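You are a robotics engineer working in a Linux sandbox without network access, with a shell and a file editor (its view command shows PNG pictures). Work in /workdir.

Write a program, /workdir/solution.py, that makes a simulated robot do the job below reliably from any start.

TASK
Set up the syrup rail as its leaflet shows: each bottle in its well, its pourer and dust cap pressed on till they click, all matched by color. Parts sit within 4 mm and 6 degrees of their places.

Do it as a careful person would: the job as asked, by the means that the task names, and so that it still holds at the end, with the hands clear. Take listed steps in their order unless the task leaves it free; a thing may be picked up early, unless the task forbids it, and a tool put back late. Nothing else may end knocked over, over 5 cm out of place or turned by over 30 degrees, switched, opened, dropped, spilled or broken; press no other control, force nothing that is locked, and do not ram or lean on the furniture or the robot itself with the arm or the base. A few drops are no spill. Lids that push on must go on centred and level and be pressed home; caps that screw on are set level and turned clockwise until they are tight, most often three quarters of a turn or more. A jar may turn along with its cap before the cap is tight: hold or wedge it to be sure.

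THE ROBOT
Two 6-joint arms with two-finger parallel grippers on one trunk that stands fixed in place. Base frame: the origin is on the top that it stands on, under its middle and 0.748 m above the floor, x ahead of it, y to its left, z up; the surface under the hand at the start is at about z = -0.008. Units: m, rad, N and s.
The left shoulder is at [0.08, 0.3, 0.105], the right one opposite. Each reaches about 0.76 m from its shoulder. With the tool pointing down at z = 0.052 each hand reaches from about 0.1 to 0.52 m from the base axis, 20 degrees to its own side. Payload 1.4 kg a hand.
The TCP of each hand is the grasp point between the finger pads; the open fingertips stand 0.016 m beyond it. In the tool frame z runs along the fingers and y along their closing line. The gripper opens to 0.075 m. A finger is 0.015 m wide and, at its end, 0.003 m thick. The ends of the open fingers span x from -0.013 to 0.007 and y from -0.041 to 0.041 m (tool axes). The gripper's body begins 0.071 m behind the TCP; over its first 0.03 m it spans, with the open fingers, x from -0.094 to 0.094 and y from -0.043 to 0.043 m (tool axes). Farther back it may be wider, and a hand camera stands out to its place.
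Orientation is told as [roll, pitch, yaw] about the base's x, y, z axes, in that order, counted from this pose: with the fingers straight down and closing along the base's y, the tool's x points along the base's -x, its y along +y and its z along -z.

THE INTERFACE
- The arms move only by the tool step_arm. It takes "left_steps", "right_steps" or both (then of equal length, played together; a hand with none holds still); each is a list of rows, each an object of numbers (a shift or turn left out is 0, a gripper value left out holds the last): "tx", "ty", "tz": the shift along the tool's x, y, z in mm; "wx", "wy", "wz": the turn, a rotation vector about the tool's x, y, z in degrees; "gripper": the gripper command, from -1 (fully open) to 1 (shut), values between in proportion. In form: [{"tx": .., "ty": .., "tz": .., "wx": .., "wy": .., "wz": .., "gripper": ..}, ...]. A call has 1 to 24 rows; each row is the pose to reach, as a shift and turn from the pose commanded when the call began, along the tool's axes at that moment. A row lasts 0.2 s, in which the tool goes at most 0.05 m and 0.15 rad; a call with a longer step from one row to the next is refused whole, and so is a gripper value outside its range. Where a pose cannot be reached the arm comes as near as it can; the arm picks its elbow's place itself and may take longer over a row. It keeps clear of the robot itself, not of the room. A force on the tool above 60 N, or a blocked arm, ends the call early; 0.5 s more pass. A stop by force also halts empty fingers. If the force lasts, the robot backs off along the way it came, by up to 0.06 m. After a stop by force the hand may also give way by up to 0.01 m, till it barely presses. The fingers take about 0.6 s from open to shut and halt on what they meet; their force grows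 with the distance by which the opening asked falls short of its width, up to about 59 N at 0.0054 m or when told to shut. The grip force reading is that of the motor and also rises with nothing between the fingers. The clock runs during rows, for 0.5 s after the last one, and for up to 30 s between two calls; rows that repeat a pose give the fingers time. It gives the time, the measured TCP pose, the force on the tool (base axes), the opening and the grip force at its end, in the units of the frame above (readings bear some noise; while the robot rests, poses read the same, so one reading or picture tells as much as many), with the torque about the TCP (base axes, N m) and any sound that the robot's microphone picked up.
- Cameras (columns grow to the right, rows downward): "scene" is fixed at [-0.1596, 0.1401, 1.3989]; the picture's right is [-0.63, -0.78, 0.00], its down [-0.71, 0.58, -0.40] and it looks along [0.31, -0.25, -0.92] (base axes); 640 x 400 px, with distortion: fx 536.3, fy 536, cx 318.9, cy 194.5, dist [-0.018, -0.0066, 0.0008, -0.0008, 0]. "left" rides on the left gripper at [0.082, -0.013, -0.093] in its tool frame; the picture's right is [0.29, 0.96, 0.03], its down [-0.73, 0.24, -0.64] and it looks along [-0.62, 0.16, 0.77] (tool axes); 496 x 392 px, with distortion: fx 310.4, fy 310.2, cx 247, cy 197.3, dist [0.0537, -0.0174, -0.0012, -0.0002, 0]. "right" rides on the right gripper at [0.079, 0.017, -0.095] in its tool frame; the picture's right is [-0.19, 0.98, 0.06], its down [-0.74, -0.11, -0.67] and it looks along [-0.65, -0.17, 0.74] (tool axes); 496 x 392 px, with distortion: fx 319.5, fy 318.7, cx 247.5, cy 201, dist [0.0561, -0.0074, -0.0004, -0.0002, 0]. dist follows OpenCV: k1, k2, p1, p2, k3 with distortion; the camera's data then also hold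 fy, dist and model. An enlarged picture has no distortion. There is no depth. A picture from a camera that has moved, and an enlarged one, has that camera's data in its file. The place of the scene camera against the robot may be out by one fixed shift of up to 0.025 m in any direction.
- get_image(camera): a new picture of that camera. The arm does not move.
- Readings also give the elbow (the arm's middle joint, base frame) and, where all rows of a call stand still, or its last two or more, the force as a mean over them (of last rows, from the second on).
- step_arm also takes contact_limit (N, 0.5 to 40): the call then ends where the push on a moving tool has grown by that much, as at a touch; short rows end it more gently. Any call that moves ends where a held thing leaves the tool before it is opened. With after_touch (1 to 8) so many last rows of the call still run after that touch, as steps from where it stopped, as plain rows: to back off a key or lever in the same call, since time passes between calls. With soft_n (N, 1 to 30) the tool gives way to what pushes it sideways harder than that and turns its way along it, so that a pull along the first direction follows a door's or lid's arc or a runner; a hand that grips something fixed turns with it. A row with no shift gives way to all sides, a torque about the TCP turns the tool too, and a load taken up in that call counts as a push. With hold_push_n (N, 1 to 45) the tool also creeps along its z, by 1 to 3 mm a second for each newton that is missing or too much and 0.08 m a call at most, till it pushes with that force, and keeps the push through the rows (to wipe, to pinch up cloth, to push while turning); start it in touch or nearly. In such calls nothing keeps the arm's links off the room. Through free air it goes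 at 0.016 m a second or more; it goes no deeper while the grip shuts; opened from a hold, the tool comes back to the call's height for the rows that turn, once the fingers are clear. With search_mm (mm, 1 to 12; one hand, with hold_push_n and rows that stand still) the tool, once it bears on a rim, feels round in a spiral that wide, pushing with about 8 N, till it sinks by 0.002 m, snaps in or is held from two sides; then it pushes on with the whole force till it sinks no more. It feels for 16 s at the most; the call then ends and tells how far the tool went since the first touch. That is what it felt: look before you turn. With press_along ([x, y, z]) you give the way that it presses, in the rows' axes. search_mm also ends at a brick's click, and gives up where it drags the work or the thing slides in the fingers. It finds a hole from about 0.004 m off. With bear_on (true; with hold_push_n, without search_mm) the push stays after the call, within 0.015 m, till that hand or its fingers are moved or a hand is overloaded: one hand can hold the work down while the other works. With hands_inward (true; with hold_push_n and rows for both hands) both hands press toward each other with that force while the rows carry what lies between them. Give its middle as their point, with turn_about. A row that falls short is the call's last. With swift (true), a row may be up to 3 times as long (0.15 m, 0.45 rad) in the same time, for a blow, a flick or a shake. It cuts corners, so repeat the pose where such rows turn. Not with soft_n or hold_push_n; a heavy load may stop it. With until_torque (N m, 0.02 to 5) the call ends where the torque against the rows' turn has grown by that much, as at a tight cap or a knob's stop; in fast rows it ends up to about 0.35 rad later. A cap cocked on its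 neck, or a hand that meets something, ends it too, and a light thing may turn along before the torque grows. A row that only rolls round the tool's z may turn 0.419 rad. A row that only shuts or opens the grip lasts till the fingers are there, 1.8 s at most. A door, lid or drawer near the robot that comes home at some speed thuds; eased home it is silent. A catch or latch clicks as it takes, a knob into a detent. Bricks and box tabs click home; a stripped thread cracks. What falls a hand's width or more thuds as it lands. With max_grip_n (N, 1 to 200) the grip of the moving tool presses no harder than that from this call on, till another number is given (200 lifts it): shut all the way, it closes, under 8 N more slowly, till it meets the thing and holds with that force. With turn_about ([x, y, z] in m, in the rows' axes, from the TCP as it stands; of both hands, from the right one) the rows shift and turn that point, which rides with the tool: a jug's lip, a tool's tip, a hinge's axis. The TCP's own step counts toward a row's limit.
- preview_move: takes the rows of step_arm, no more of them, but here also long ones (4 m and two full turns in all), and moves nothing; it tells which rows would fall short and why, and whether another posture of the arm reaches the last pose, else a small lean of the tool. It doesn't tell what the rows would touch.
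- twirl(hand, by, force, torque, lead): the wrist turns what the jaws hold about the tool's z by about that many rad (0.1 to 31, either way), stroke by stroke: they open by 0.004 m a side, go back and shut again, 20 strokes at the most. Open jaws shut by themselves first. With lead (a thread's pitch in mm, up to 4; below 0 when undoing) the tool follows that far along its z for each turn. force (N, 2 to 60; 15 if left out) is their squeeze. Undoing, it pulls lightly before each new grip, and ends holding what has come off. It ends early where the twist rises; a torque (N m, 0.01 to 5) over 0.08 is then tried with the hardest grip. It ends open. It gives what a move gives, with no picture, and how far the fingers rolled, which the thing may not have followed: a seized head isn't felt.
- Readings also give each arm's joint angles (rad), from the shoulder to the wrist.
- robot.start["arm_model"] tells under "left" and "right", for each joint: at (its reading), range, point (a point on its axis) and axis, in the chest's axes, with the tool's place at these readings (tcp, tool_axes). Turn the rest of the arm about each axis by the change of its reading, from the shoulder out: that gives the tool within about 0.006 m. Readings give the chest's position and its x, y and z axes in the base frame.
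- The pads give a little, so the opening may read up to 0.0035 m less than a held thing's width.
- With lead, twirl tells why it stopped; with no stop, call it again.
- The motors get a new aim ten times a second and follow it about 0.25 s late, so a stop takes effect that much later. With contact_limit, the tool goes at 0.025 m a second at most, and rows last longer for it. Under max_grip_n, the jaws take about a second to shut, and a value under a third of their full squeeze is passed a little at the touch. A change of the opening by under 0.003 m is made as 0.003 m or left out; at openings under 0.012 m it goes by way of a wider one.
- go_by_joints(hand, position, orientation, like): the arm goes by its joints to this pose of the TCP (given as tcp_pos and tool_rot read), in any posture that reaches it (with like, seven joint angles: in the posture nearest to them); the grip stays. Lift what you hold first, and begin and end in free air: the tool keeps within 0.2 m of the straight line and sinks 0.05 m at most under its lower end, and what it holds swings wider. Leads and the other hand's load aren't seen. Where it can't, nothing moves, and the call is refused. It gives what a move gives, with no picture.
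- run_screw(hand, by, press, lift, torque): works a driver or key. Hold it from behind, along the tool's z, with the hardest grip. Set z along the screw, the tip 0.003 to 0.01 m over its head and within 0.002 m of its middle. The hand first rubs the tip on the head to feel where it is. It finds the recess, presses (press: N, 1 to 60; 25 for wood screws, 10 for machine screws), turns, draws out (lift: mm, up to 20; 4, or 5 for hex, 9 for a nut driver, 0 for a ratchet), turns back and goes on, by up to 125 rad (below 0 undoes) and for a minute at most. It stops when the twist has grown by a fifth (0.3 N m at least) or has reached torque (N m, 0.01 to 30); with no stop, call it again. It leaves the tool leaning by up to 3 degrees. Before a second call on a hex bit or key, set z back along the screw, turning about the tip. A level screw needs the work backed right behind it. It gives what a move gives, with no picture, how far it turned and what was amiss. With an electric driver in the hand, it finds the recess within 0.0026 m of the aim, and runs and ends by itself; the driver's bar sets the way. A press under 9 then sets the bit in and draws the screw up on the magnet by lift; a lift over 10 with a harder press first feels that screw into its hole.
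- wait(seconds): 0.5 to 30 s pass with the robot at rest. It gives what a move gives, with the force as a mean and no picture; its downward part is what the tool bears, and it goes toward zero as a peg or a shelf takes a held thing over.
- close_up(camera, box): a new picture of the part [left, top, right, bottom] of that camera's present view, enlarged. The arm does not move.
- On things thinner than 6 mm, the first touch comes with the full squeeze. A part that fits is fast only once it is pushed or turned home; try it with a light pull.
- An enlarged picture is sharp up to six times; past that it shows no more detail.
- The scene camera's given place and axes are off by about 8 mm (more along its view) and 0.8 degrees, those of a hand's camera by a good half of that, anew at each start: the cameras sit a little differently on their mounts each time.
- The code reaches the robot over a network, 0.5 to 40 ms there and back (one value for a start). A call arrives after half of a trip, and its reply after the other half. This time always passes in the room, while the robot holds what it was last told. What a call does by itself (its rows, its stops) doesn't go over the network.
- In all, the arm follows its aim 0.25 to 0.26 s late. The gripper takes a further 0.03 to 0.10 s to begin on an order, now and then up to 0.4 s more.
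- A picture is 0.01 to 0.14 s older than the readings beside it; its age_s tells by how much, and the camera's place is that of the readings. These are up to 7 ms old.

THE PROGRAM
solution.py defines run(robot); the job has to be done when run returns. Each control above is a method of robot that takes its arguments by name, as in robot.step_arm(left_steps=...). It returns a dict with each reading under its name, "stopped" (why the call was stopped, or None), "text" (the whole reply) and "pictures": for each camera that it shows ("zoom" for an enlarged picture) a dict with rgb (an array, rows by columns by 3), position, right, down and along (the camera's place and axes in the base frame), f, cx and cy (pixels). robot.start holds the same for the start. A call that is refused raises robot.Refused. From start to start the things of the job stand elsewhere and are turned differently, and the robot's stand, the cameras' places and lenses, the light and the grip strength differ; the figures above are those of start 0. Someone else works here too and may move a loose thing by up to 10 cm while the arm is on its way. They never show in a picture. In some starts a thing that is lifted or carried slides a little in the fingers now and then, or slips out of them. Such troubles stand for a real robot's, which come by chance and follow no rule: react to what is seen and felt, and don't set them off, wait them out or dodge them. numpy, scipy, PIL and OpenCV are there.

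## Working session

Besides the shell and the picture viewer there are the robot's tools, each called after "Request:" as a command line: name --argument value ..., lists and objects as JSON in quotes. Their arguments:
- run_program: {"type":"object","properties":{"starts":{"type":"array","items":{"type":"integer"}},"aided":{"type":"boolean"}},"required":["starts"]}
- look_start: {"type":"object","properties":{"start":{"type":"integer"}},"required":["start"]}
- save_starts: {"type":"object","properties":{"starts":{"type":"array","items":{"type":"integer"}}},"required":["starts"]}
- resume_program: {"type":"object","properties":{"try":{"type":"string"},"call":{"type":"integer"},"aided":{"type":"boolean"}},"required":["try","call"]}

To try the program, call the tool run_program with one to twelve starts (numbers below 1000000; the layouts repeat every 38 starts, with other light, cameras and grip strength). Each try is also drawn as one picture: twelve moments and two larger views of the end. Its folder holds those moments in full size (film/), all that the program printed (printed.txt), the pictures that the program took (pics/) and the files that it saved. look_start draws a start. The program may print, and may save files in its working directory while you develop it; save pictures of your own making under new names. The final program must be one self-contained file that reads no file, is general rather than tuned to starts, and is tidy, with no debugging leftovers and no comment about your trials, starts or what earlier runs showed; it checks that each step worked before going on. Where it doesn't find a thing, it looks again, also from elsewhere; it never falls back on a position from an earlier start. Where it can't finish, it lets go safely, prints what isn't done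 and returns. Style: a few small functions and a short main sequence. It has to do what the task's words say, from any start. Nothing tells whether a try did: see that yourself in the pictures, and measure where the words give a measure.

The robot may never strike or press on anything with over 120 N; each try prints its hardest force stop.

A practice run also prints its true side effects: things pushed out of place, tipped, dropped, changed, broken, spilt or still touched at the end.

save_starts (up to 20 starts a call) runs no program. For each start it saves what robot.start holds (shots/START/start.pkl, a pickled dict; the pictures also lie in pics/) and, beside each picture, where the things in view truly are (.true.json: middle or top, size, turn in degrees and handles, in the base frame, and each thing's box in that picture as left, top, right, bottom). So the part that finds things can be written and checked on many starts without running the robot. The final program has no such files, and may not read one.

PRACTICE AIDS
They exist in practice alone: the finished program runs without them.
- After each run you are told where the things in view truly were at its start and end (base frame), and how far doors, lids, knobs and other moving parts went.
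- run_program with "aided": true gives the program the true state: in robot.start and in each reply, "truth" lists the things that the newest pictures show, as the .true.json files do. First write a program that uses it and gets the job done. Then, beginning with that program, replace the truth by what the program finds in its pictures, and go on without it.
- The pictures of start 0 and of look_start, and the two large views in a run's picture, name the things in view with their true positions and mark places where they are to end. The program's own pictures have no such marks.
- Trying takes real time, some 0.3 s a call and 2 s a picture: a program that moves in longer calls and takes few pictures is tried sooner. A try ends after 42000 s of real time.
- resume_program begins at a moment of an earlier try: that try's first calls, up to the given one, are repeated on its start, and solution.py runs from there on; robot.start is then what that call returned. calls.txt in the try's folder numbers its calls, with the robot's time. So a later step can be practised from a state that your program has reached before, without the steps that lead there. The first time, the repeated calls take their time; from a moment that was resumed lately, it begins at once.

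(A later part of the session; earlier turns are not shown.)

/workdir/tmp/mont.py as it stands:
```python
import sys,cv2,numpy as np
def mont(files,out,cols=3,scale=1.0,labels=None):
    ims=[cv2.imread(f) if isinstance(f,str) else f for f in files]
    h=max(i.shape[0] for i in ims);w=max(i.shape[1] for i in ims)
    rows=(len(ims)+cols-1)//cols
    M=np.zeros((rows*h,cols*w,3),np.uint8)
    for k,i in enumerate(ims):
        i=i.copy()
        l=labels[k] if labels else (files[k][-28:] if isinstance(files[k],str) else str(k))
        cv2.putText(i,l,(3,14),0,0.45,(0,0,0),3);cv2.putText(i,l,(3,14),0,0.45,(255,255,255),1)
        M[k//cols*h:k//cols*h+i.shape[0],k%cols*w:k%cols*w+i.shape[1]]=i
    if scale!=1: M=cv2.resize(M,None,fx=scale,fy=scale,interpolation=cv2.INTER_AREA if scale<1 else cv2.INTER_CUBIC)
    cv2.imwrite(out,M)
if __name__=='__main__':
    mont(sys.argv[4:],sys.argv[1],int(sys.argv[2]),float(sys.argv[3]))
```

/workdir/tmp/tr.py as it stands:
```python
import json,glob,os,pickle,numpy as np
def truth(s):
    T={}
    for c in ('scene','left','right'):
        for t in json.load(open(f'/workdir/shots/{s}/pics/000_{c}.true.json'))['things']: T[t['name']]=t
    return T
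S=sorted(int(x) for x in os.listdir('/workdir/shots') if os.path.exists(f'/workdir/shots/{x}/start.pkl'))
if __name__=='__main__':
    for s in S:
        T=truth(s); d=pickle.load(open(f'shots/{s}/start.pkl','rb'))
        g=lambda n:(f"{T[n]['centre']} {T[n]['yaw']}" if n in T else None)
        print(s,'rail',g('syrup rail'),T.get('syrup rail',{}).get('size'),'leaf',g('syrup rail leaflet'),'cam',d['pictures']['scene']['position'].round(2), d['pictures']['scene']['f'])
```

View /workdir/tmp/a.png

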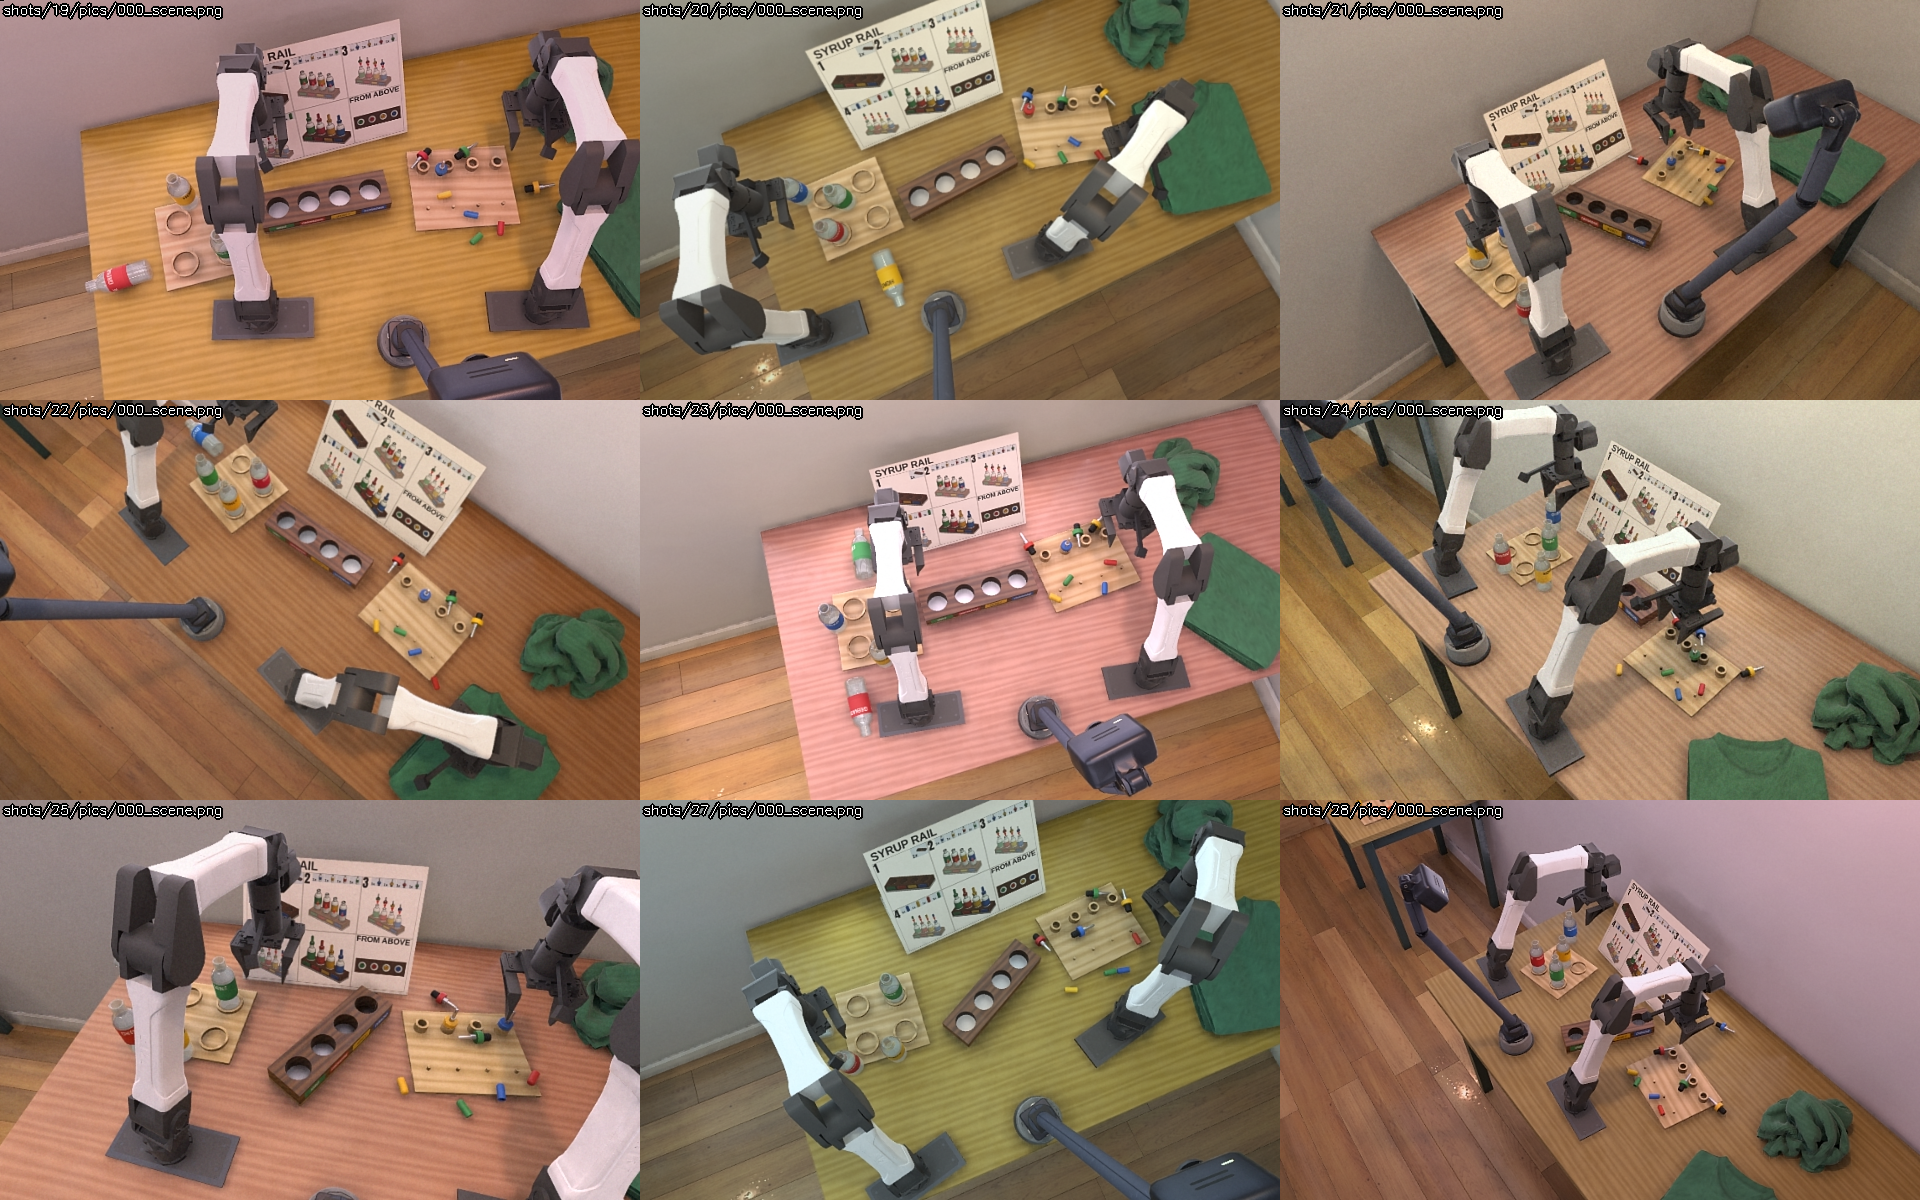

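```bash
cd /workdir; cat > tmp/t2.py <<'E'
import sys; sys.path.insert(0,'tmp')
from tr import *
import cv2
im=np.full((900,1800,3),255,np.uint8)
P=lambda x,y:(int(800-y*1000),int(800-x*1000))
col={'mint':(0,160,0),'grenadine':(0,0,255),'honey':(0,200,230),'curacao':(255,0,0),'green':(0,160,0),'red':(0,0,255),'yellow':(0,200,230),'blue':(255,0,0)}
for g in np.arange(-1,1,0.1):
    cv2.line(im,P(g,-1),P(g,1),(230,230,230));cv2.line(im,P(-1,g),P(1,g),(230,230,230)); cv2.putText(im,'%.1f'%g,P(-0.05,g),0,0.4,(0,0,0));cv2.putText(im,'%.1f'%g,P(g,0.78),0,0.4,(0,0,0))
for y in(.3,-.3): cv2.circle(im,P(.06,y),40,(0,0,0),2)
from collections import Counter
C=Counter()
for s in S:
    T=truth(s)
    sz={}
    o=''
    for n,t in T.items():
        k=n.split()[-1]
        x,y,z=t['centre']
        if k in('bottle','pourer','cap'):
            c=col[n.split()[0]]
            sz[k]=t['size']
            o+=f" {k[0]}{t['tilt']}"
            C[k,t['tilt']]+=1
            if k=='bottle': cv2.circle(im,P(x,y),10,c,-1 if t['tilt'] else 1)
            if k=='pourer': cv2.drawMarker(im,P(x,y),c,cv2.MARKER_CROSS,10,2)
            if k=='cap': cv2.circle(im,P(x,y),3,c,-1)
        if k=='rail':
            a=np.radians(t['yaw']);d=np.array([np.cos(a),np.sin(a)])*.1
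            cv2.arrowedLine(im,P(x-d[0],y-d[1]),P(x+d[0],y+d[1]),(90,90,90),1,tipLength=.05)
    print(s,sz,o)
print(sorted(C.items()))
cv2.imwrite('tmp/a.png',im)
E
python3 tmp/t2.py
```

```text
0 {'bottle': [0.046, 0.046, 0.128], 'pourer': [0.027, 0.027, 0.064], 'cap': [0.014, 0.014, 0.03]}  b0 b0 b0 b0 p74 c90 c90 p90 p90 c90
1 {'bottle': [0.047, 0.047, 0.132], 'pourer': [0.027, 0.027, 0.066], 'cap': [0.014, 0.014, 0.031]}  b0 b0 b0 p90 c90 p90 c90 p90 c90 p90 c90
2 {'bottle': [0.048, 0.048, 0.135], 'pourer': [0.028, 0.028, 0.067], 'cap': [0.014, 0.014, 0.032]}  b0 b0 b0 b0 p90 c90 p3 c110 p90 c90 p0 c90
3 {'bottle': [0.045, 0.045, 0.127], 'pourer': [0.026, 0.026, 0.063], 'cap': [0.014, 0.014, 0.03]}  b0 b91 b0 b0 p0 c90 p90 c74 p90 c90 p90 c90
4 {'bottle': [0.051, 0.051, 0.142], 'pourer': [0.03, 0.03, 0.071], 'cap': [0.015, 0.015, 0.034]}  b0 b0 b0 b0 p90 c90 p90 c90 p73 c90 p90 c90
5 {'bottle': [0.047, 0.047, 0.132], 'pourer': [0.027, 0.027, 0.065], 'cap': [0.014, 0.014, 0.031]}  b2 b0 b91 b91 p90 c0 p90 c90 p73 c90 p90 c90
6 {'bottle': [0.051, 0.051, 0.143], 'pourer': [0.03, 0.03, 0.071], 'cap': [0.015, 0.015, 0.034]}  b0 b91 b0 b0 p90 c90 p90 p90 c118 p73 c90
7 {'bottle': [0.048, 0.048, 0.136], 'pourer': [0.028, 0.028, 0.067], 'cap': [0.014, 0.014, 0.032]}  b0 b0 b91 b89 p3 c90 p90 c90 p90 c90 p0 c0
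8 {'bottle': [0.05, 0.05, 0.142], 'pourer': [0.029, 0.029, 0.07], 'cap': [0.015, 0.015, 0.034]}  b0 b0 b0 p0 c90 p90 c90 p90 c90 p90 c90
9 {'bottle': [0.049, 0.049, 0.138], 'pourer': [0.029, 0.029, 0.069], 'cap': [0.015, 0.015, 0.033]}  b0 b91 b0 b91 p90 c91 p90 c90 p90 c90 p90 c90
10 {'bottle': [0.046, 0.046, 0.129], 'pourer': [0.027, 0.027, 0.064], 'cap': [0.014, 0.014, 0.031]}  b0 b91 b0 b91 p90 c90 p90 c90 p73 c90 p90 c90
11 {'bottle': [0.049, 0.049, 0.139], 'pourer': [0.029, 0.029, 0.069], 'cap': [0.015, 0.015, 0.033]}  b0 b0 b0 p90 c90 p90 c90 p90 c90 p90 c90
12 {'bottle': [0.049, 0.049, 0.136], 'pourer': [0.028, 0.028, 0.068], 'cap': [0.015, 0.015, 0.032]}  b0 b0 b89 b91 p90 c110 p4 c91 p90 c90 p90 c0
13 {'bottle': [0.046, 0.046, 0.131], 'pourer': [0.027, 0.027, 0.065], 'cap': [0.014, 0.014, 0.031]}  b0 b91 b0 b0 p90 c90 p90 c90 c90 p90 c90
14 {'bottle': [0.047, 0.047, 0.134], 'pourer': [0.028, 0.028, 0.066], 'cap': [0.014, 0.014, 0.032]}  b0 b0 b91 b0 p90 c115 p90 c90 p3 c90 p90 c90
15 {'bottle': [0.045, 0.045, 0.126], 'pourer': [0.026, 0.026, 0.063], 'cap': [0.013, 0.013, 0.03]}  b91 b91 b0 b91 p90 c90 p90 c90 p90 c90 p3 c90
16 {'bottle': [0.048, 0.048, 0.135], 'pourer': [0.028, 0.028, 0.067], 'cap': [0.014, 0.014, 0.032]}  b68 b91 b0 b91 p3 c90 p90 c90 p90 c90 p90 c90
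17 {'bottle': [0.045, 0.045, 0.126], 'pourer': [0.026, 0.026, 0.063], 'cap': [0.013, 0.013, 0.03]}  b91 b91 b0 b89 p90 c90 p90 c90 p90 c90 p73 c90
19 {'bottle': [0.049, 0.049, 0.137], 'pourer': [0.028, 0.028, 0.068], 'cap': [0.015, 0.015, 0.032]}  b0 b89 b0 b0 p90 c90 p90 c114 p73 c90 p4 c90
20 {'bottle': [0.051, 0.051, 0.143], 'pourer': [0.03, 0.03, 0.071], 'cap': [0.015, 0.015, 0.034]}  b0 b0 b91 b0 p90 c90 p0 c90 p90 c90 p90 c90
21 {'bottle': [0.046, 0.046, 0.129], 'pourer': [0.027, 0.027, 0.064], 'cap': [0.014, 0.014, 0.03]}  b0 b0 b0 b0 p90 c89 p90 c90 p90 c112 p0 c90
22 {'bottle': [0.049, 0.049, 0.137], 'pourer': [0.028, 0.028, 0.068], 'cap': [0.015, 0.015, 0.032]}  b0 b0 b0 b91 p90 c90 p90 c109 p90 c90 p0 c90
23 {'bottle': [0.052, 0.052, 0.146], 'pourer': [0.03, 0.03, 0.072], 'cap': [0.016, 0.016, 0.035]}  b91 b91 b0 b0 p90 c90 p90 c90 p90 c90 p0 c89
24 {'bottle': [0.045, 0.045, 0.125], 'pourer': [0.026, 0.026, 0.062], 'cap': [0.013, 0.013, 0.03]}  b0 b0 b0 b0 p4 c90 p90 c90 p90 c90 p90 c90
25 {'bottle': [0.049, 0.049, 0.139], 'pourer': [0.029, 0.029, 0.069], 'cap': [0.015, 0.015, 0.033]}  b0 b0 b0 p90 c90 p90 c89 p0 c90 p0 c89
27 {'bottle': [0.047, 0.047, 0.132], 'pourer': [0.027, 0.027, 0.065], 'cap': [0.014, 0.014, 0.031]}  b0 b0 b0 b91 p90 c90 p74 c90 p90 c90 p90 c90
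28 {'bottle': [0.048, 0.048, 0.134], 'pourer': [0.028, 0.028, 0.066], 'cap': [0.014, 0.014, 0.032]}  b0 b0 b0 b0 p90 c90 p90 c90 p90 c90 p90 c90
29 {'bottle': [0.051, 0.051, 0.143], 'pourer': [0.03, 0.03, 0.071], 'cap': [0.015, 0.015, 0.034]}  b0 b0 b0 b91 p90 c90 p0 c90 p90 c90 p90 c90
30 {'bottle': [0.051, 0.051, 0.143], 'pourer': [0.03, 0.03, 0.071], 'cap': [0.015, 0.015, 0.034]}  b0 b0 b91 b0 p90 p90 c90 p90 c90 p90 c90
31 {'bottle': [0.046, 0.046, 0.13], 'pourer': [0.027, 0.027, 0.065], 'cap': [0.014, 0.014, 0.031]}  b0 b91 b91 p90 c90 p90 c0 p90 c90 p90
33 {'bottle': [0.046, 0.046, 0.13], 'pourer': [0.027, 0.027, 0.065], 'cap': [0.014, 0.014, 0.031]}  b0 b91 b0 p90 c90 p90 c0 p90 c90 p90 c90
34 {'bottle': [0.052, 0.052, 0.145], 'pourer': [0.03, 0.03, 0.072], 'cap': [0.015, 0.015, 0.034]}  b0 b0 b0 b91 p90 c90 p90 c115 p90 c90 p90 c90
35 {'bottle': [0.051, 0.051, 0.144], 'pourer': [0.03, 0.03, 0.071], 'cap': [0.015, 0.015, 0.034]}  b0 b0 b0 b0 p90 c90 p90 c90 p90 c90 p90 c0
36 {'bottle': [0.05, 0.05, 0.141], 'pourer': [0.029, 0.029, 0.07], 'cap': [0.015, 0.015, 0.033]}  b0 b0 b0 b91 p4 c90 p90 c90 p90 p90 c90
37 {'bottle': [0.045, 0.045, 0.127], 'pourer': [0.026, 0.026, 0.063], 'cap': [0.013, 0.013, 0.03]}  b0 b91 b0 b91 p90 c90 p90 c90 p73 c90 p90 c90
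[(('bottle', 0), 95), (('bottle', 2), 1), (('bottle', 68), 1), (('bottle', 89), 4), (('bottle', 91), 33), (('cap', 0), 6), (('cap', 74), 1), (('cap', 89), 4), (('cap', 90), 114), (('cap', 91), 2), (('cap', 109), 1), (('cap', 110), 2), (('cap', 112), 1), (('cap', 114), 1), (('cap', 115), 2), (('cap', 118), 1), (('pourer', 0), 11), (('pourer', 3), 5), (('pourer', 4), 4), (('pourer', 73), 7), (('pourer', 74), 2), (('pourer', 90), 109)]
```

View /workdir/tmp/a.png

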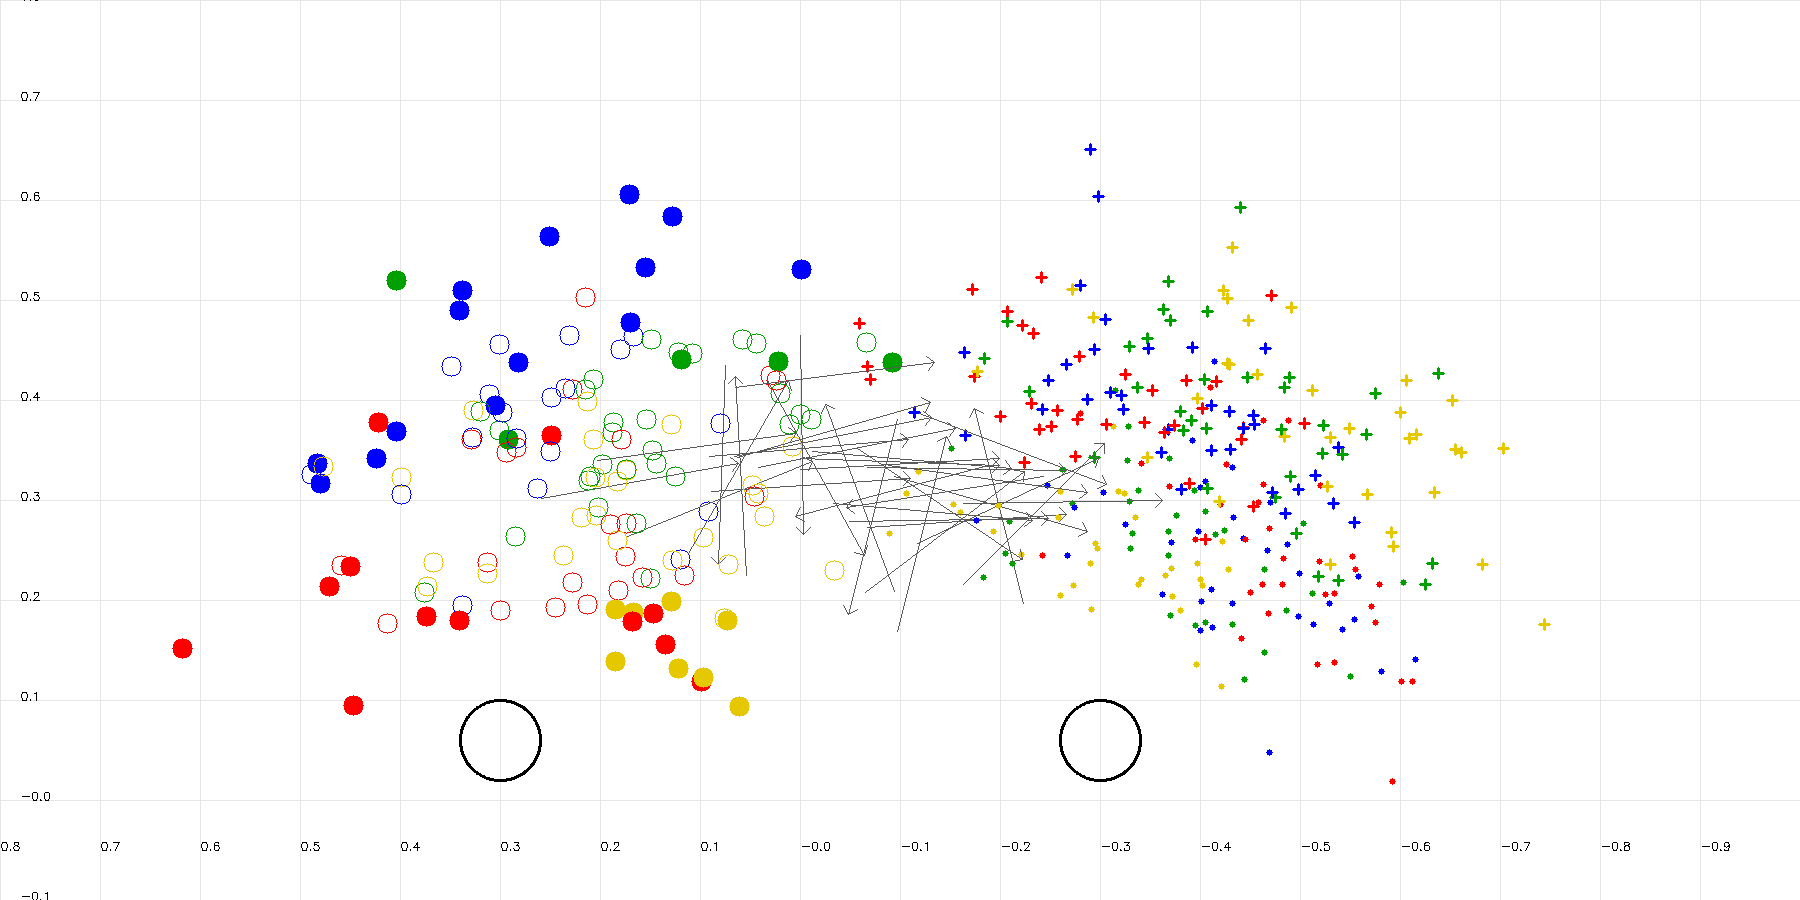

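```bash
cd /workdir; cat > solution.py <<'E'
import pickle, time
def run(robot):
    print(dir(robot))
    T=robot.start['truth']
    print(T)
    out=[]
    if isinstance(T,dict):
        T=T.get('scene',T)
        if isinstance(T,dict): T=T['things']
    for t in T:
        n=t['name']
        if 'box' in t and (n in('syrup rail leaflet','syrup rail','pourer board','honey bottle','grenadine bottle','yellow pourer','green pourer','red pourer','red dust cap','blue dust cap','green dust cap','yellow dust cap')):
            b=t['box']; cx=(b[0]+b[2])/2; cy=(b[1]+b[3])/2; w=max(b[2]-b[0],(b[3]-b[1])*1.6,80)/2; h=w/1.6
            box=[max(0,int(cx-w)),max(0,int(cy-h)),min(640,int(cx+w)),min(400,int(cy+h))]
            try:
                r=robot.close_up(camera='scene',box=box)
                print(n,box,r['text'],{k:v for k,v in r['pictures']['zoom'].items() if k!='rgb'},r['pictures']['zoom']['rgb'].shape, list(r.keys()))
            except Exception as e: print(n,e)
E
```

```text
(no output)
```

Request:
run_program --starts '[5,6]' --aided true

```text
start 5: the program ran to its end; ended at 0 s after 0 calls; force stops 0; side effects: none; picture: runs/004_start5/film.png
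truly, at the start (base frame, m): syrup rail middle [0.324, 0.059, 0.019], turned 3.0 degrees; mint bottle middle [0.361, 0.292, 0.072], turned -176.0 degrees; grenadine bottle middle [0.238, 0.313, 0.071], turned -82.0 degrees; honey bottle middle [0.139, 0.185, 0.019], turned -63.0 degrees; curacao bottle middle [0.337, 0.483, 0.019], turned -174.0 degrees; green pourer middle [0.413, -0.337, 0.019], turned -173.0 degrees; green dust cap middle [0.331, -0.262, 0.021], turned -165.0 degrees; red pourer middle [0.434, -0.067, 0.011], turned 89.0 degrees; red dust cap middle [0.296, -0.42, 0.004], turned 25.0 degrees; yellow pourer middle [0.51, -0.423, 0.014], turned -7.0 degrees; yellow dust cap middle [0.269, -0.193, 0.004], turned 116.0 degrees; blue pourer middle [0.391, -0.242, 0.019], turned -144.0 degrees; blue dust cap middle [0.276, -0.325, 0.004], turned -180.0 degrees; pourer board middle [0.399, -0.294, 0.011], turned -78.0 degrees; syrup bottle board middle [0.297, 0.276, 0.005], turned -77.0 degrees; syrup rail leaflet middle [0.592, -0.001, 0.126], turned -80.0 degrees
truly, at the end (base frame, m): syrup rail middle [0.324, 0.059, 0.019], turned 3.0 degrees; mint bottle middle [0.361, 0.292, 0.072], turned -176.0 degrees; grenadine bottle middle [0.238, 0.313, 0.071], turned -82.0 degrees; honey bottle middle [0.139, 0.185, 0.019], turned -63.0 degrees; curacao bottle middle [0.337, 0.483, 0.019], turned -174.0 degrees; green pourer middle [0.413, -0.337, 0.019], turned -173.0 degrees; green dust cap middle [0.331, -0.262, 0.021], turned -165.0 degrees; red pourer middle [0.434, -0.067, 0.011], turned 89.0 degrees; red dust cap middle [0.296, -0.42, 0.004], turned 25.0 degrees; yellow pourer middle [0.51, -0.423, 0.014], turned -7.0 degrees; yellow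 dust cap middle [0.269, -0.193, 0.004], turned 116.0 degrees; blue pourer middle [0.391, -0.242, 0.019], turned -144.0 degrees; blue dust cap middle [0.276, -0.325, 0.004], turned -180.0 degrees; pourer board middle [0.399, -0.294, 0.011], turned -78.0 degrees; syrup bottle board middle [0.297, 0.276, 0.005], turned -77.0 degrees; syrup rail leaflet middle [0.592, -0.001, 0.126], turned -80.0 degrees
_repr__', '__setattr__', '__sizeof__', '__static_attributes__', '__str__', '__subclasshook__', '__weakref__', '_answer', '_n', 'start']
[{'name': 'syrup rail', 'centre': [0.324, 0.059, 0.019], 'size': [0.283, 0.082, 0.044], 'yaw': 3.0, 'tilt': 0, 'foot_top_z': [-0.003, 0.041]}, {'name': 'mint bottle', 'centre': [0.361, 0.292, 0.072], 'size': [0.047, 0.047, 0.132], 'yaw': -176.0, 'tilt': 2, 'foot_top_z': [0.005, 0.138]}, {'name': 'grenadine bottle', 'centre': [0.238, 0.313, 0.071], 'size': [0.047, 0.047, 0.132], 'yaw': -82.0, 'tilt': 0, 'foot_top_z': [0.005, 0.137]}, {'name': 'honey bottle', 'centre': [0.139, 0.185, 0.019], 'size': [0.047, 0.047, 0.132], 'yaw': -63.0, 'tilt': 91, 'foot_top_z': [-0.01, 0.047]}, {'name': 'curacao bottle', 'centre': [0.337, 0.483, 0.019], 'size': [0.047, 0.047, 0.132], 'yaw': -174.0, 'tilt': 91, 'foot_top_z': [-0.014, 0.052]}, {'name': 'green pourer', 'centre': [0.413, -0.337, 0.019], 'size': [0.027, 0.027, 0.065], 'yaw': -173.0, 'tilt': 90, 'foot_top_z': [0.0, 0.038]}, {'name': 'green dust cap', 'centre': [0.331, -0.262, 0.021], 'size': [0.014, 0.014, 0.031], 'yaw': -165.0, 'tilt': 0, 'foot_top_z': [0.005, 0.036]}, {'name': 'red pourer', 'centre': [0.434, -0.067, 0.011], 'size': [0.027, 0.027, 0.065], 'yaw': 89.0, 'tilt': 90, 'foot_top_z': [-0.008, 0.029]}, {'name': 'red dust cap', 'centre': [0.296, -0.42, 0.004], 'size': [0.014, 0.014, 0.031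], 'yaw': 25.0, 'tilt': 90, 'foot_top_z': [-0.003, 0.012]}, {'name': 'yellow pourer', 'centre': [0.51, -0.423, 0.014], 'size': [0.027, 0.027, 0.065], 'yaw': -7.0, 'tilt': 73, 'foot_top_z': [-0.013, 0.041]}, {'name': 'yellow dust cap', 'centre': [0.269, -0.193, 0.004], 'size': [0.014, 0.014, 0.031], 'yaw': 116.0, 'tilt': 90, 'foot_top_z': [-0.004, 0.012]}, {'name': 'blue pourer', 'centre': [0.391, -0.242, 0.019], 'size': [0.027, 0.027, 0.065], 'yaw': -144.0, 'tilt': 90, 'foot_top_z': [0.0, 0.038]}, {'name': 'blue dust cap', 'centre': [0.276, -0.325, 0.004], 'size': [0.014, 0.014, 0.031], 'yaw': -180.0, 'tilt': 90, 'foot_top_z': [-0.003, 0.011]}, {'name': 'pourer board', 'centre': [0.399, -0.294, 0.011], 'size': [0.234, 0.195, 0.027], 'yaw': -78.0, 'tilt': 0, 'foot_top_z': [-0.003, 0.025]}, {'name': 'syrup bottle board', 'centre': [0.297, 0.276, 0.005], 'size': [0.195, 0.195, 0.016], 'yaw': -77.0, 'tilt': 0, 'foot_top_z': [-0.003, 0.013]}, {'name': 'syrup rail leaflet', 'centre': [0.592, -0.001, 0.126], 'size': [0.409, 0.187, 0.258], 'yaw': -80.0, 'tilt': 0, 'foot_top_z': [-0.003, 0.255]}]

start 6: the program ran to its end; ended at 0 s after 0 calls; force stops 0; side effects: none; picture: runs/004_start6/film.png
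truly, at the start (base frame, m): syrup rail middle [0.335, 0.078, 0.017], turned 178.0 degrees; mint bottle middle [0.293, 0.202, 0.073], turned -164.0 degrees; grenadine bottle middle [0.234, 0.45, 0.016], turned -165.0 degrees; honey bottle middle [0.399, 0.213, 0.073], turned 145.0 degrees; curacao bottle middle [0.434, 0.349, 0.073], turned 156.0 degrees; green pourer middle [0.491, -0.363, 0.016], turned -36.0 degrees; green dust cap middle [0.31, -0.338, 0.009], turned -167.0 degrees; red pourer middle [0.374, -0.251, 0.016], turned 41.0 degrees; yellow pourer middle [0.502, -0.427, 0.016], turned -7.0 degrees; yellow dust cap middle [0.252, -0.297, 0.006], turned 179.0 degrees; blue pourer middle [0.481, -0.305, 0.019], turned -104.0 degrees; blue dust cap middle [0.258, -0.371, 0.0], turned -174.0 degrees; syrup bottle board middle [0.34, 0.26, 0.001], turned -84.0 degrees; pourer board middle [0.382, -0.352, 0.008], turned -77.0 degrees; syrup rail leaflet middle [0.608, -0.006, 0.116], turned -85.0 degrees; green t-shirt middle [0.591, -0.674, 0.034], its own corners (two of the hem, then the upper outer ends) [[0.452, -0.643, -0.006], [0.59, -0.656, -0.006], [0.513, -0.758, -0.005], [0.515, -0.602, -0.006]], the middle of its top edge [0.731, -0.67, 0.002], 13% lying open
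truly, at the end (base frame, m): syrup rail middle [0.335, 0.078, 0.017], turned 178.0 degrees; mint bottle middle [0.293, 0.202, 0.073], turned -164.0 degrees; grenadine bottle middle [0.234, 0.45, 0.016], turned -165.0 degrees; honey bottle middle [0.399, 0.213, 0.073], turned 145.0 degrees; curacao bottle middle [0.434, 0.349, 0.073], turned 156.0 degrees; green pourer middle [0.491, -0.363, 0.016], turned -36.0 degrees; green dust cap middle [0.31, -0.338, 0.009], turned -167.0 degrees; red pourer middle [0.374, -0.251, 0.016], turned 41.0 degrees; yellow pourer middle [0.502, -0.427, 0.016], turned -7.0 degrees; yellow dust cap middle [0.252, -0.297, 0.006], turned 179.0 degrees; blue pourer middle [0.481, -0.305, 0.019], turned -104.0 degrees; blue dust cap middle [0.258, -0.371, 0.0], turned -174.0 degrees; syrup bottle board middle [0.34, 0.26, 0.001], turned -84.0 degrees; pourer board middle [0.382, -0.352, 0.008], turned -77.0 degrees; syrup rail leaflet middle [0.608, -0.006, 0.116], turned -85.0 degrees; green t-shirt middle [0.591, -0.674, 0.034], its own corners (two of the hem, then the upper outer ends) [[0.452, -0.643, -0.006], [0.59, -0.656, -0.006], [0.513, -0.758, -0.005], [0.515, -0.602, -0.006]], the middle of its top edge [0.731, -0.67, 0.002], 13% lying open
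ze': [0.308, 0.089, 0.048], 'yaw': 178.0, 'tilt': 0, 'foot_top_z': [-0.007, 0.041]}, {'name': 'mint bottle', 'centre': [0.293, 0.202, 0.073], 'size': [0.051, 0.051, 0.143], 'yaw': -164.0, 'tilt': 0, 'foot_top_z': [0.001, 0.145]}, {'name': 'grenadine bottle', 'centre': [0.234, 0.45, 0.016], 'size': [0.051, 0.051, 0.143], 'yaw': -165.0, 'tilt': 91, 'foot_top_z': [-0.015, 0.047]}, {'name': 'honey bottle', 'centre': [0.399, 0.213, 0.073], 'size': [0.051, 0.051, 0.143], 'yaw': 145.0, 'tilt': 0, 'foot_top_z': [0.001, 0.145]}, {'name': 'curacao bottle', 'centre': [0.434, 0.349, 0.073], 'size': [0.051, 0.051, 0.143], 'yaw': 156.0, 'tilt': 0, 'foot_top_z': [0.001, 0.145]}, {'name': 'green pourer', 'centre': [0.491, -0.363, 0.016], 'size': [0.03, 0.03, 0.071], 'yaw': -36.0, 'tilt': 90, 'foot_top_z': [-0.002, 0.034]}, {'name': 'green dust cap', 'centre': [0.31, -0.338, 0.009], 'size': [0.015, 0.015, 0.034], 'yaw': -167.0, 'tilt': 90, 'foot_top_z': [-0.001, 0.018]}, {'name': 'red pourer', 'centre': [0.374, -0.251, 0.016], 'size': [0.03, 0.03, 0.071], 'yaw': 41.0, 'tilt': 90, 'foot_top_z': [-0.002, 0.034]}, {'name': 'yellow pourer', 'centre': [0.502, -0.427, 0.016], 'size': [0.03, 0.03, 0.071], 'yaw': -7.0, 'tilt': 90, 'foot_top_z': [-0.002, 0.034]}, {'name': 'yellow dust cap', 'centre': [0.252, -0.297, 0.006], 'size': [0.015, 0.015, 0.034], 'yaw': 179.0, 'tilt': 118, 'foot_top_z': [-0.01, 0.022]}, {'name': 'blue pourer', 'centre': [0.481, -0.305, 0.019], 'size': [0.03, 0.03, 0.071], 'yaw': -104.0, 'tilt': 73, 'foot_top_z': [-0.008, 0.046]}, {'name': 'blue dust cap', 'centre': [0.258, -0.371, 0.0], 'size': [0.015, 0.015, 0.034], 'yaw': -174.0, 'tilt': 90, 'foot_top_z': [-0.009, 0.01]}, {'name': 'syrup bottle board', 'centre': [0.34, 0.26, 0.001], 'size': [0.212, 0.212, 0.017], 'yaw':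 -84.0, 'tilt': 0, 'foot_top_z': [-0.007, 0.01]}, {'name': 'pourer board', 'centre': [0.382, -0.352, 0.008], 'size': [0.255, 0.212, 0.03], 'yaw': -77.0, 'tilt': 0, 'foot_top_z': [-0.007, 0.023]}, {'name': 'syrup rail leaflet', 'centre': [0.608, -0.006, 0.116], 'size': [0.391, 0.179, 0.247], 'yaw': -85.0, 'tilt': 0, 'foot_top_z': [-0.007, 0.24]}, {'name': 'green t-shirt', 'centre': [0.591, -0.674, 0.034], 'corners': [[0.449, -0.645, 0.005], [0.588, -0.788, 0.022], [0.731, -0.662, -0.006], [0.585, -0.555, 0.0]], 'top_z': 0.134, 'own_corners': [[0.452, -0.643, -0.006], [0.59, -0.656, -0.006], [0.513, -0.758, -0.005], [0.515, -0.602, -0.006]], 'lies_open': 0.13, 'neck': [0.731, -0.67, 0.002]}]
```

```bash
cd /workdir; cat > solution.py <<'E'
import pickle, time, numpy as np
def run(robot):
    T=robot.start['truth']; c=robot.start['pictures']['scene']
    for t in T:
        n=t['name']
        if n in('syrup rail leaflet','syrup rail','pourer board','honey bottle','mint bottle','yellow pourer','green pourer','red pourer','red dust cap','blue dust cap','green dust cap','yellow dust cap'):
            d=np.array(t['centre'])-c['position']; z=d@c['along']; cx=c['cx']+c['f']*d@c['right']/z; cy=c['cy']+c['f']*d@c['down']/z
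            w=max(max(t['size'])*c['f']/z*.7,40); h=w/1.3
            box=[max(0,int(cx-w)),max(0,int(cy-h)),min(640,int(cx+w)),min(400,int(cy+h))]
            try:
                r=robot.close_up(camera='scene',box=box)
            except Exception as e: print(n,e)
    print(r['text'],{k:v for k,v in r['pictures']['zoom'].items() if k!='rgb'},r['pictures']['zoom']['rgb'].shape, list(r.keys()))
E
```

```text
(no output)
```

Request:
run_program --starts '[5,6]' --aided true

```text
start 5: the program ran to its end; ended at 0 s after 12 calls; force stops 0; side effects: none; picture: runs/005_start5/film.png
truly, at the start (base frame, m): syrup rail middle [0.324, 0.059, 0.019], turned 3.0 degrees; mint bottle middle [0.361, 0.292, 0.072], turned -176.0 degrees; grenadine bottle middle [0.238, 0.313, 0.071], turned -82.0 degrees; honey bottle middle [0.139, 0.185, 0.019], turned -63.0 degrees; curacao bottle middle [0.337, 0.483, 0.019], turned -174.0 degrees; green pourer middle [0.413, -0.337, 0.019], turned -173.0 degrees; green dust cap middle [0.331, -0.262, 0.021], turned -165.0 degrees; red pourer middle [0.434, -0.067, 0.011], turned 89.0 degrees; red dust cap middle [0.296, -0.42, 0.004], turned 25.0 degrees; yellow pourer middle [0.51, -0.423, 0.014], turned -7.0 degrees; yellow dust cap middle [0.269, -0.193, 0.004], turned 116.0 degrees; blue pourer middle [0.391, -0.242, 0.019], turned -144.0 degrees; blue dust cap middle [0.276, -0.325, 0.004], turned -180.0 degrees; pourer board middle [0.399, -0.294, 0.011], turned -78.0 degrees; syrup bottle board middle [0.297, 0.276, 0.005], turned -77.0 degrees; syrup rail leaflet middle [0.592, -0.001, 0.126], turned -80.0 degrees
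truly, at the end (base frame, m): syrup rail middle [0.324, 0.059, 0.019], turned 3.0 degrees; mint bottle middle [0.361, 0.292, 0.072], turned -176.0 degrees; grenadine bottle middle [0.238, 0.313, 0.071], turned -82.0 degrees; honey bottle middle [0.139, 0.185, 0.019], turned -63.0 degrees; curacao bottle middle [0.337, 0.483, 0.019], turned -174.0 degrees; green pourer middle [0.413, -0.337, 0.019], turned -173.0 degrees; green dust cap middle [0.331, -0.262, 0.021], turned -165.0 degrees; red pourer middle [0.434, -0.067, 0.011], turned 89.0 degrees; red dust cap middle [0.296, -0.42, 0.004], turned 25.0 degrees; yellow pourer middle [0.51, -0.423, 0.014], turned -7.0 degrees; yellow dust cap middle [0.269, -0.193, 0.004], turned 116.0 degrees; blue pourer middle [0.391, -0.242, 0.019], turned -144.0 degrees; blue dust cap middle [0.276, -0.325, 0.004], turned -180.0 degrees; pourer board middle [0.399, -0.294, 0.011], turned -78.0 degrees; syrup bottle board middle [0.297, 0.276, 0.005], turned -77.0 degrees; syrup rail leaflet middle [0.592, -0.001, 0.126], turned -80.0 degrees
1.92 times; it has an f, cx and cy of its own {'position': array([-0.0365, -0.8876,  0.4992]), 'right': array([ 0.9105, -0.4135,  0.    ]), 'down': array([-0.1739, -0.3828, -0.9073]), 'along': array([ 0.3752,  0.8261, -0.4205]), 'f': 1016.8, 'cx': 134.5, 'cy': 298.9, 'age_s': 0.112} (397, 640, 3) ['stopped', 'text', '1.92 times; it has an f, cx and cy of its own', 'truth', 'pictures']

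start 6: the program ran to its end; ended at 0 s after 11 calls; force stops 0; side effects: none; picture: runs/005_start6/film.png
truly, at the start (base frame, m): syrup rail middle [0.335, 0.078, 0.017], turned 178.0 degrees; mint bottle middle [0.293, 0.202, 0.073], turned -164.0 degrees; grenadine bottle middle [0.234, 0.45, 0.016], turned -165.0 degrees; honey bottle middle [0.399, 0.213, 0.073], turned 145.0 degrees; curacao bottle middle [0.434, 0.349, 0.073], turned 156.0 degrees; green pourer middle [0.491, -0.363, 0.016], turned -36.0 degrees; green dust cap middle [0.31, -0.338, 0.009], turned -167.0 degrees; red pourer middle [0.374, -0.251, 0.016], turned 41.0 degrees; yellow pourer middle [0.502, -0.427, 0.016], turned -7.0 degrees; yellow dust cap middle [0.252, -0.297, 0.006], turned 179.0 degrees; blue pourer middle [0.481, -0.305, 0.019], turned -104.0 degrees; blue dust cap middle [0.258, -0.371, 0.0], turned -174.0 degrees; syrup bottle board middle [0.34, 0.26, 0.001], turned -84.0 degrees; pourer board middle [0.382, -0.352, 0.008], turned -77.0 degrees; syrup rail leaflet middle [0.608, -0.006, 0.116], turned -85.0 degrees; green t-shirt middle [0.591, -0.674, 0.034], its own corners (two of the hem, then the upper outer ends) [[0.452, -0.643, -0.006], [0.59, -0.656, -0.006], [0.513, -0.758, -0.005], [0.515, -0.602, -0.006]], the middle of its top edge [0.731, -0.67, 0.002], 13% lying open
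truly, at the end (base frame, m): syrup rail middle [0.335, 0.078, 0.017], turned 178.0 degrees; mint bottle middle [0.293, 0.202, 0.073], turned -164.0 degrees; grenadine bottle middle [0.234, 0.45, 0.016], turned -165.0 degrees; honey bottle middle [0.399, 0.213, 0.073], turned 145.0 degrees; curacao bottle middle [0.434, 0.349, 0.073], turned 156.0 degrees; green pourer middle [0.491, -0.363, 0.016], turned -36.0 degrees; green dust cap middle [0.31, -0.338, 0.009], turned -167.0 degrees; red pourer middle [0.374, -0.251, 0.016], turned 41.0 degrees; yellow pourer middle [0.502, -0.427, 0.016], turned -7.0 degrees; yellow dust cap middle [0.252, -0.297, 0.006], turned 179.0 degrees; blue pourer middle [0.481, -0.305, 0.019], turned -104.0 degrees; blue dust cap middle [0.258, -0.371, 0.0], turned -174.0 degrees; syrup bottle board middle [0.34, 0.26, 0.001], turned -84.0 degrees; pourer board middle [0.382, -0.352, 0.008], turned -77.0 degrees; syrup rail leaflet middle [0.608, -0.006, 0.116], turned -85.0 degrees; green t-shirt middle [0.591, -0.674, 0.034], its own corners (two of the hem, then the upper outer ends) [[0.452, -0.643, -0.006], [0.59, -0.656, -0.006], [0.513, -0.758, -0.005], [0.515, -0.602, -0.006]], the middle of its top edge [0.731, -0.67, 0.002], 13% lying open
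2.14 times; it has an f, cx and cy of its own {'position': array([-0.0684,  0.0077,  0.6049]), 'right': array([ 0.0834, -0.9965,  0.    ]), 'down': array([-0.82  , -0.0686, -0.5683]), 'along': array([ 0.5663,  0.0474, -0.8228]), 'f': 743.7, 'cx': 252.1, 'cy': 459.3, 'age_s': 0.026} (397, 640, 3) ['stopped', 'text', '2.14 times; it has an f, cx and cy of its own', 'truth', 'pictures']
```

```bash
cd /workdir; ls runs/005_start5/pics runs/005_start6/pics; python3 tmp/mont.py tmp/a.png 3 1 $(ls runs/005_start5/pics/*zoom*.png | head -9);python3 tmp/mont.py tmp/b.png 2 1.4 $(ls runs/005_start5/pics/*zoom*.png | tail -2)  $(ls runs/005_start6/pics/*zoom*.png | tail -2) 
```

```text
runs/005_start5/pics:
000_left.json
000_left.png
000_right.json
000_right.png
000_scene.json
000_scene.png
001_zoom.json
001_zoom.png
002_zoom.json
002_zoom.png
003_zoom.json
003_zoom.png
004_zoom.json
004_zoom.png
005_zoom.json
005_zoom.png
006_zoom.json
006_zoom.png
007_zoom.json
007_zoom.png
008_zoom.json
008_zoom.png
009_zoom.json
009_zoom.png
010_zoom.json
010_zoom.png
011_zoom.json
011_zoom.png
012_zoom.json
012_zoom.png

runs/005_start6/pics:
000_left.json
000_left.png
000_right.json
000_right.png
000_scene.json
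000_scene.png
001_zoom.json
001_zoom.png
002_zoom.json
002_zoom.png
003_zoom.json
003_zoom.png
004_zoom.json
004_zoom.png
005_zoom.json
005_zoom.png
006_zoom.json
006_zoom.png
007_zoom.json
007_zoom.png
008_zoom.json
008_zoom.png
009_zoom.json
009_zoom.png
010_zoom.json
010_zoom.png
011_zoom.json
011_zoom.png
```

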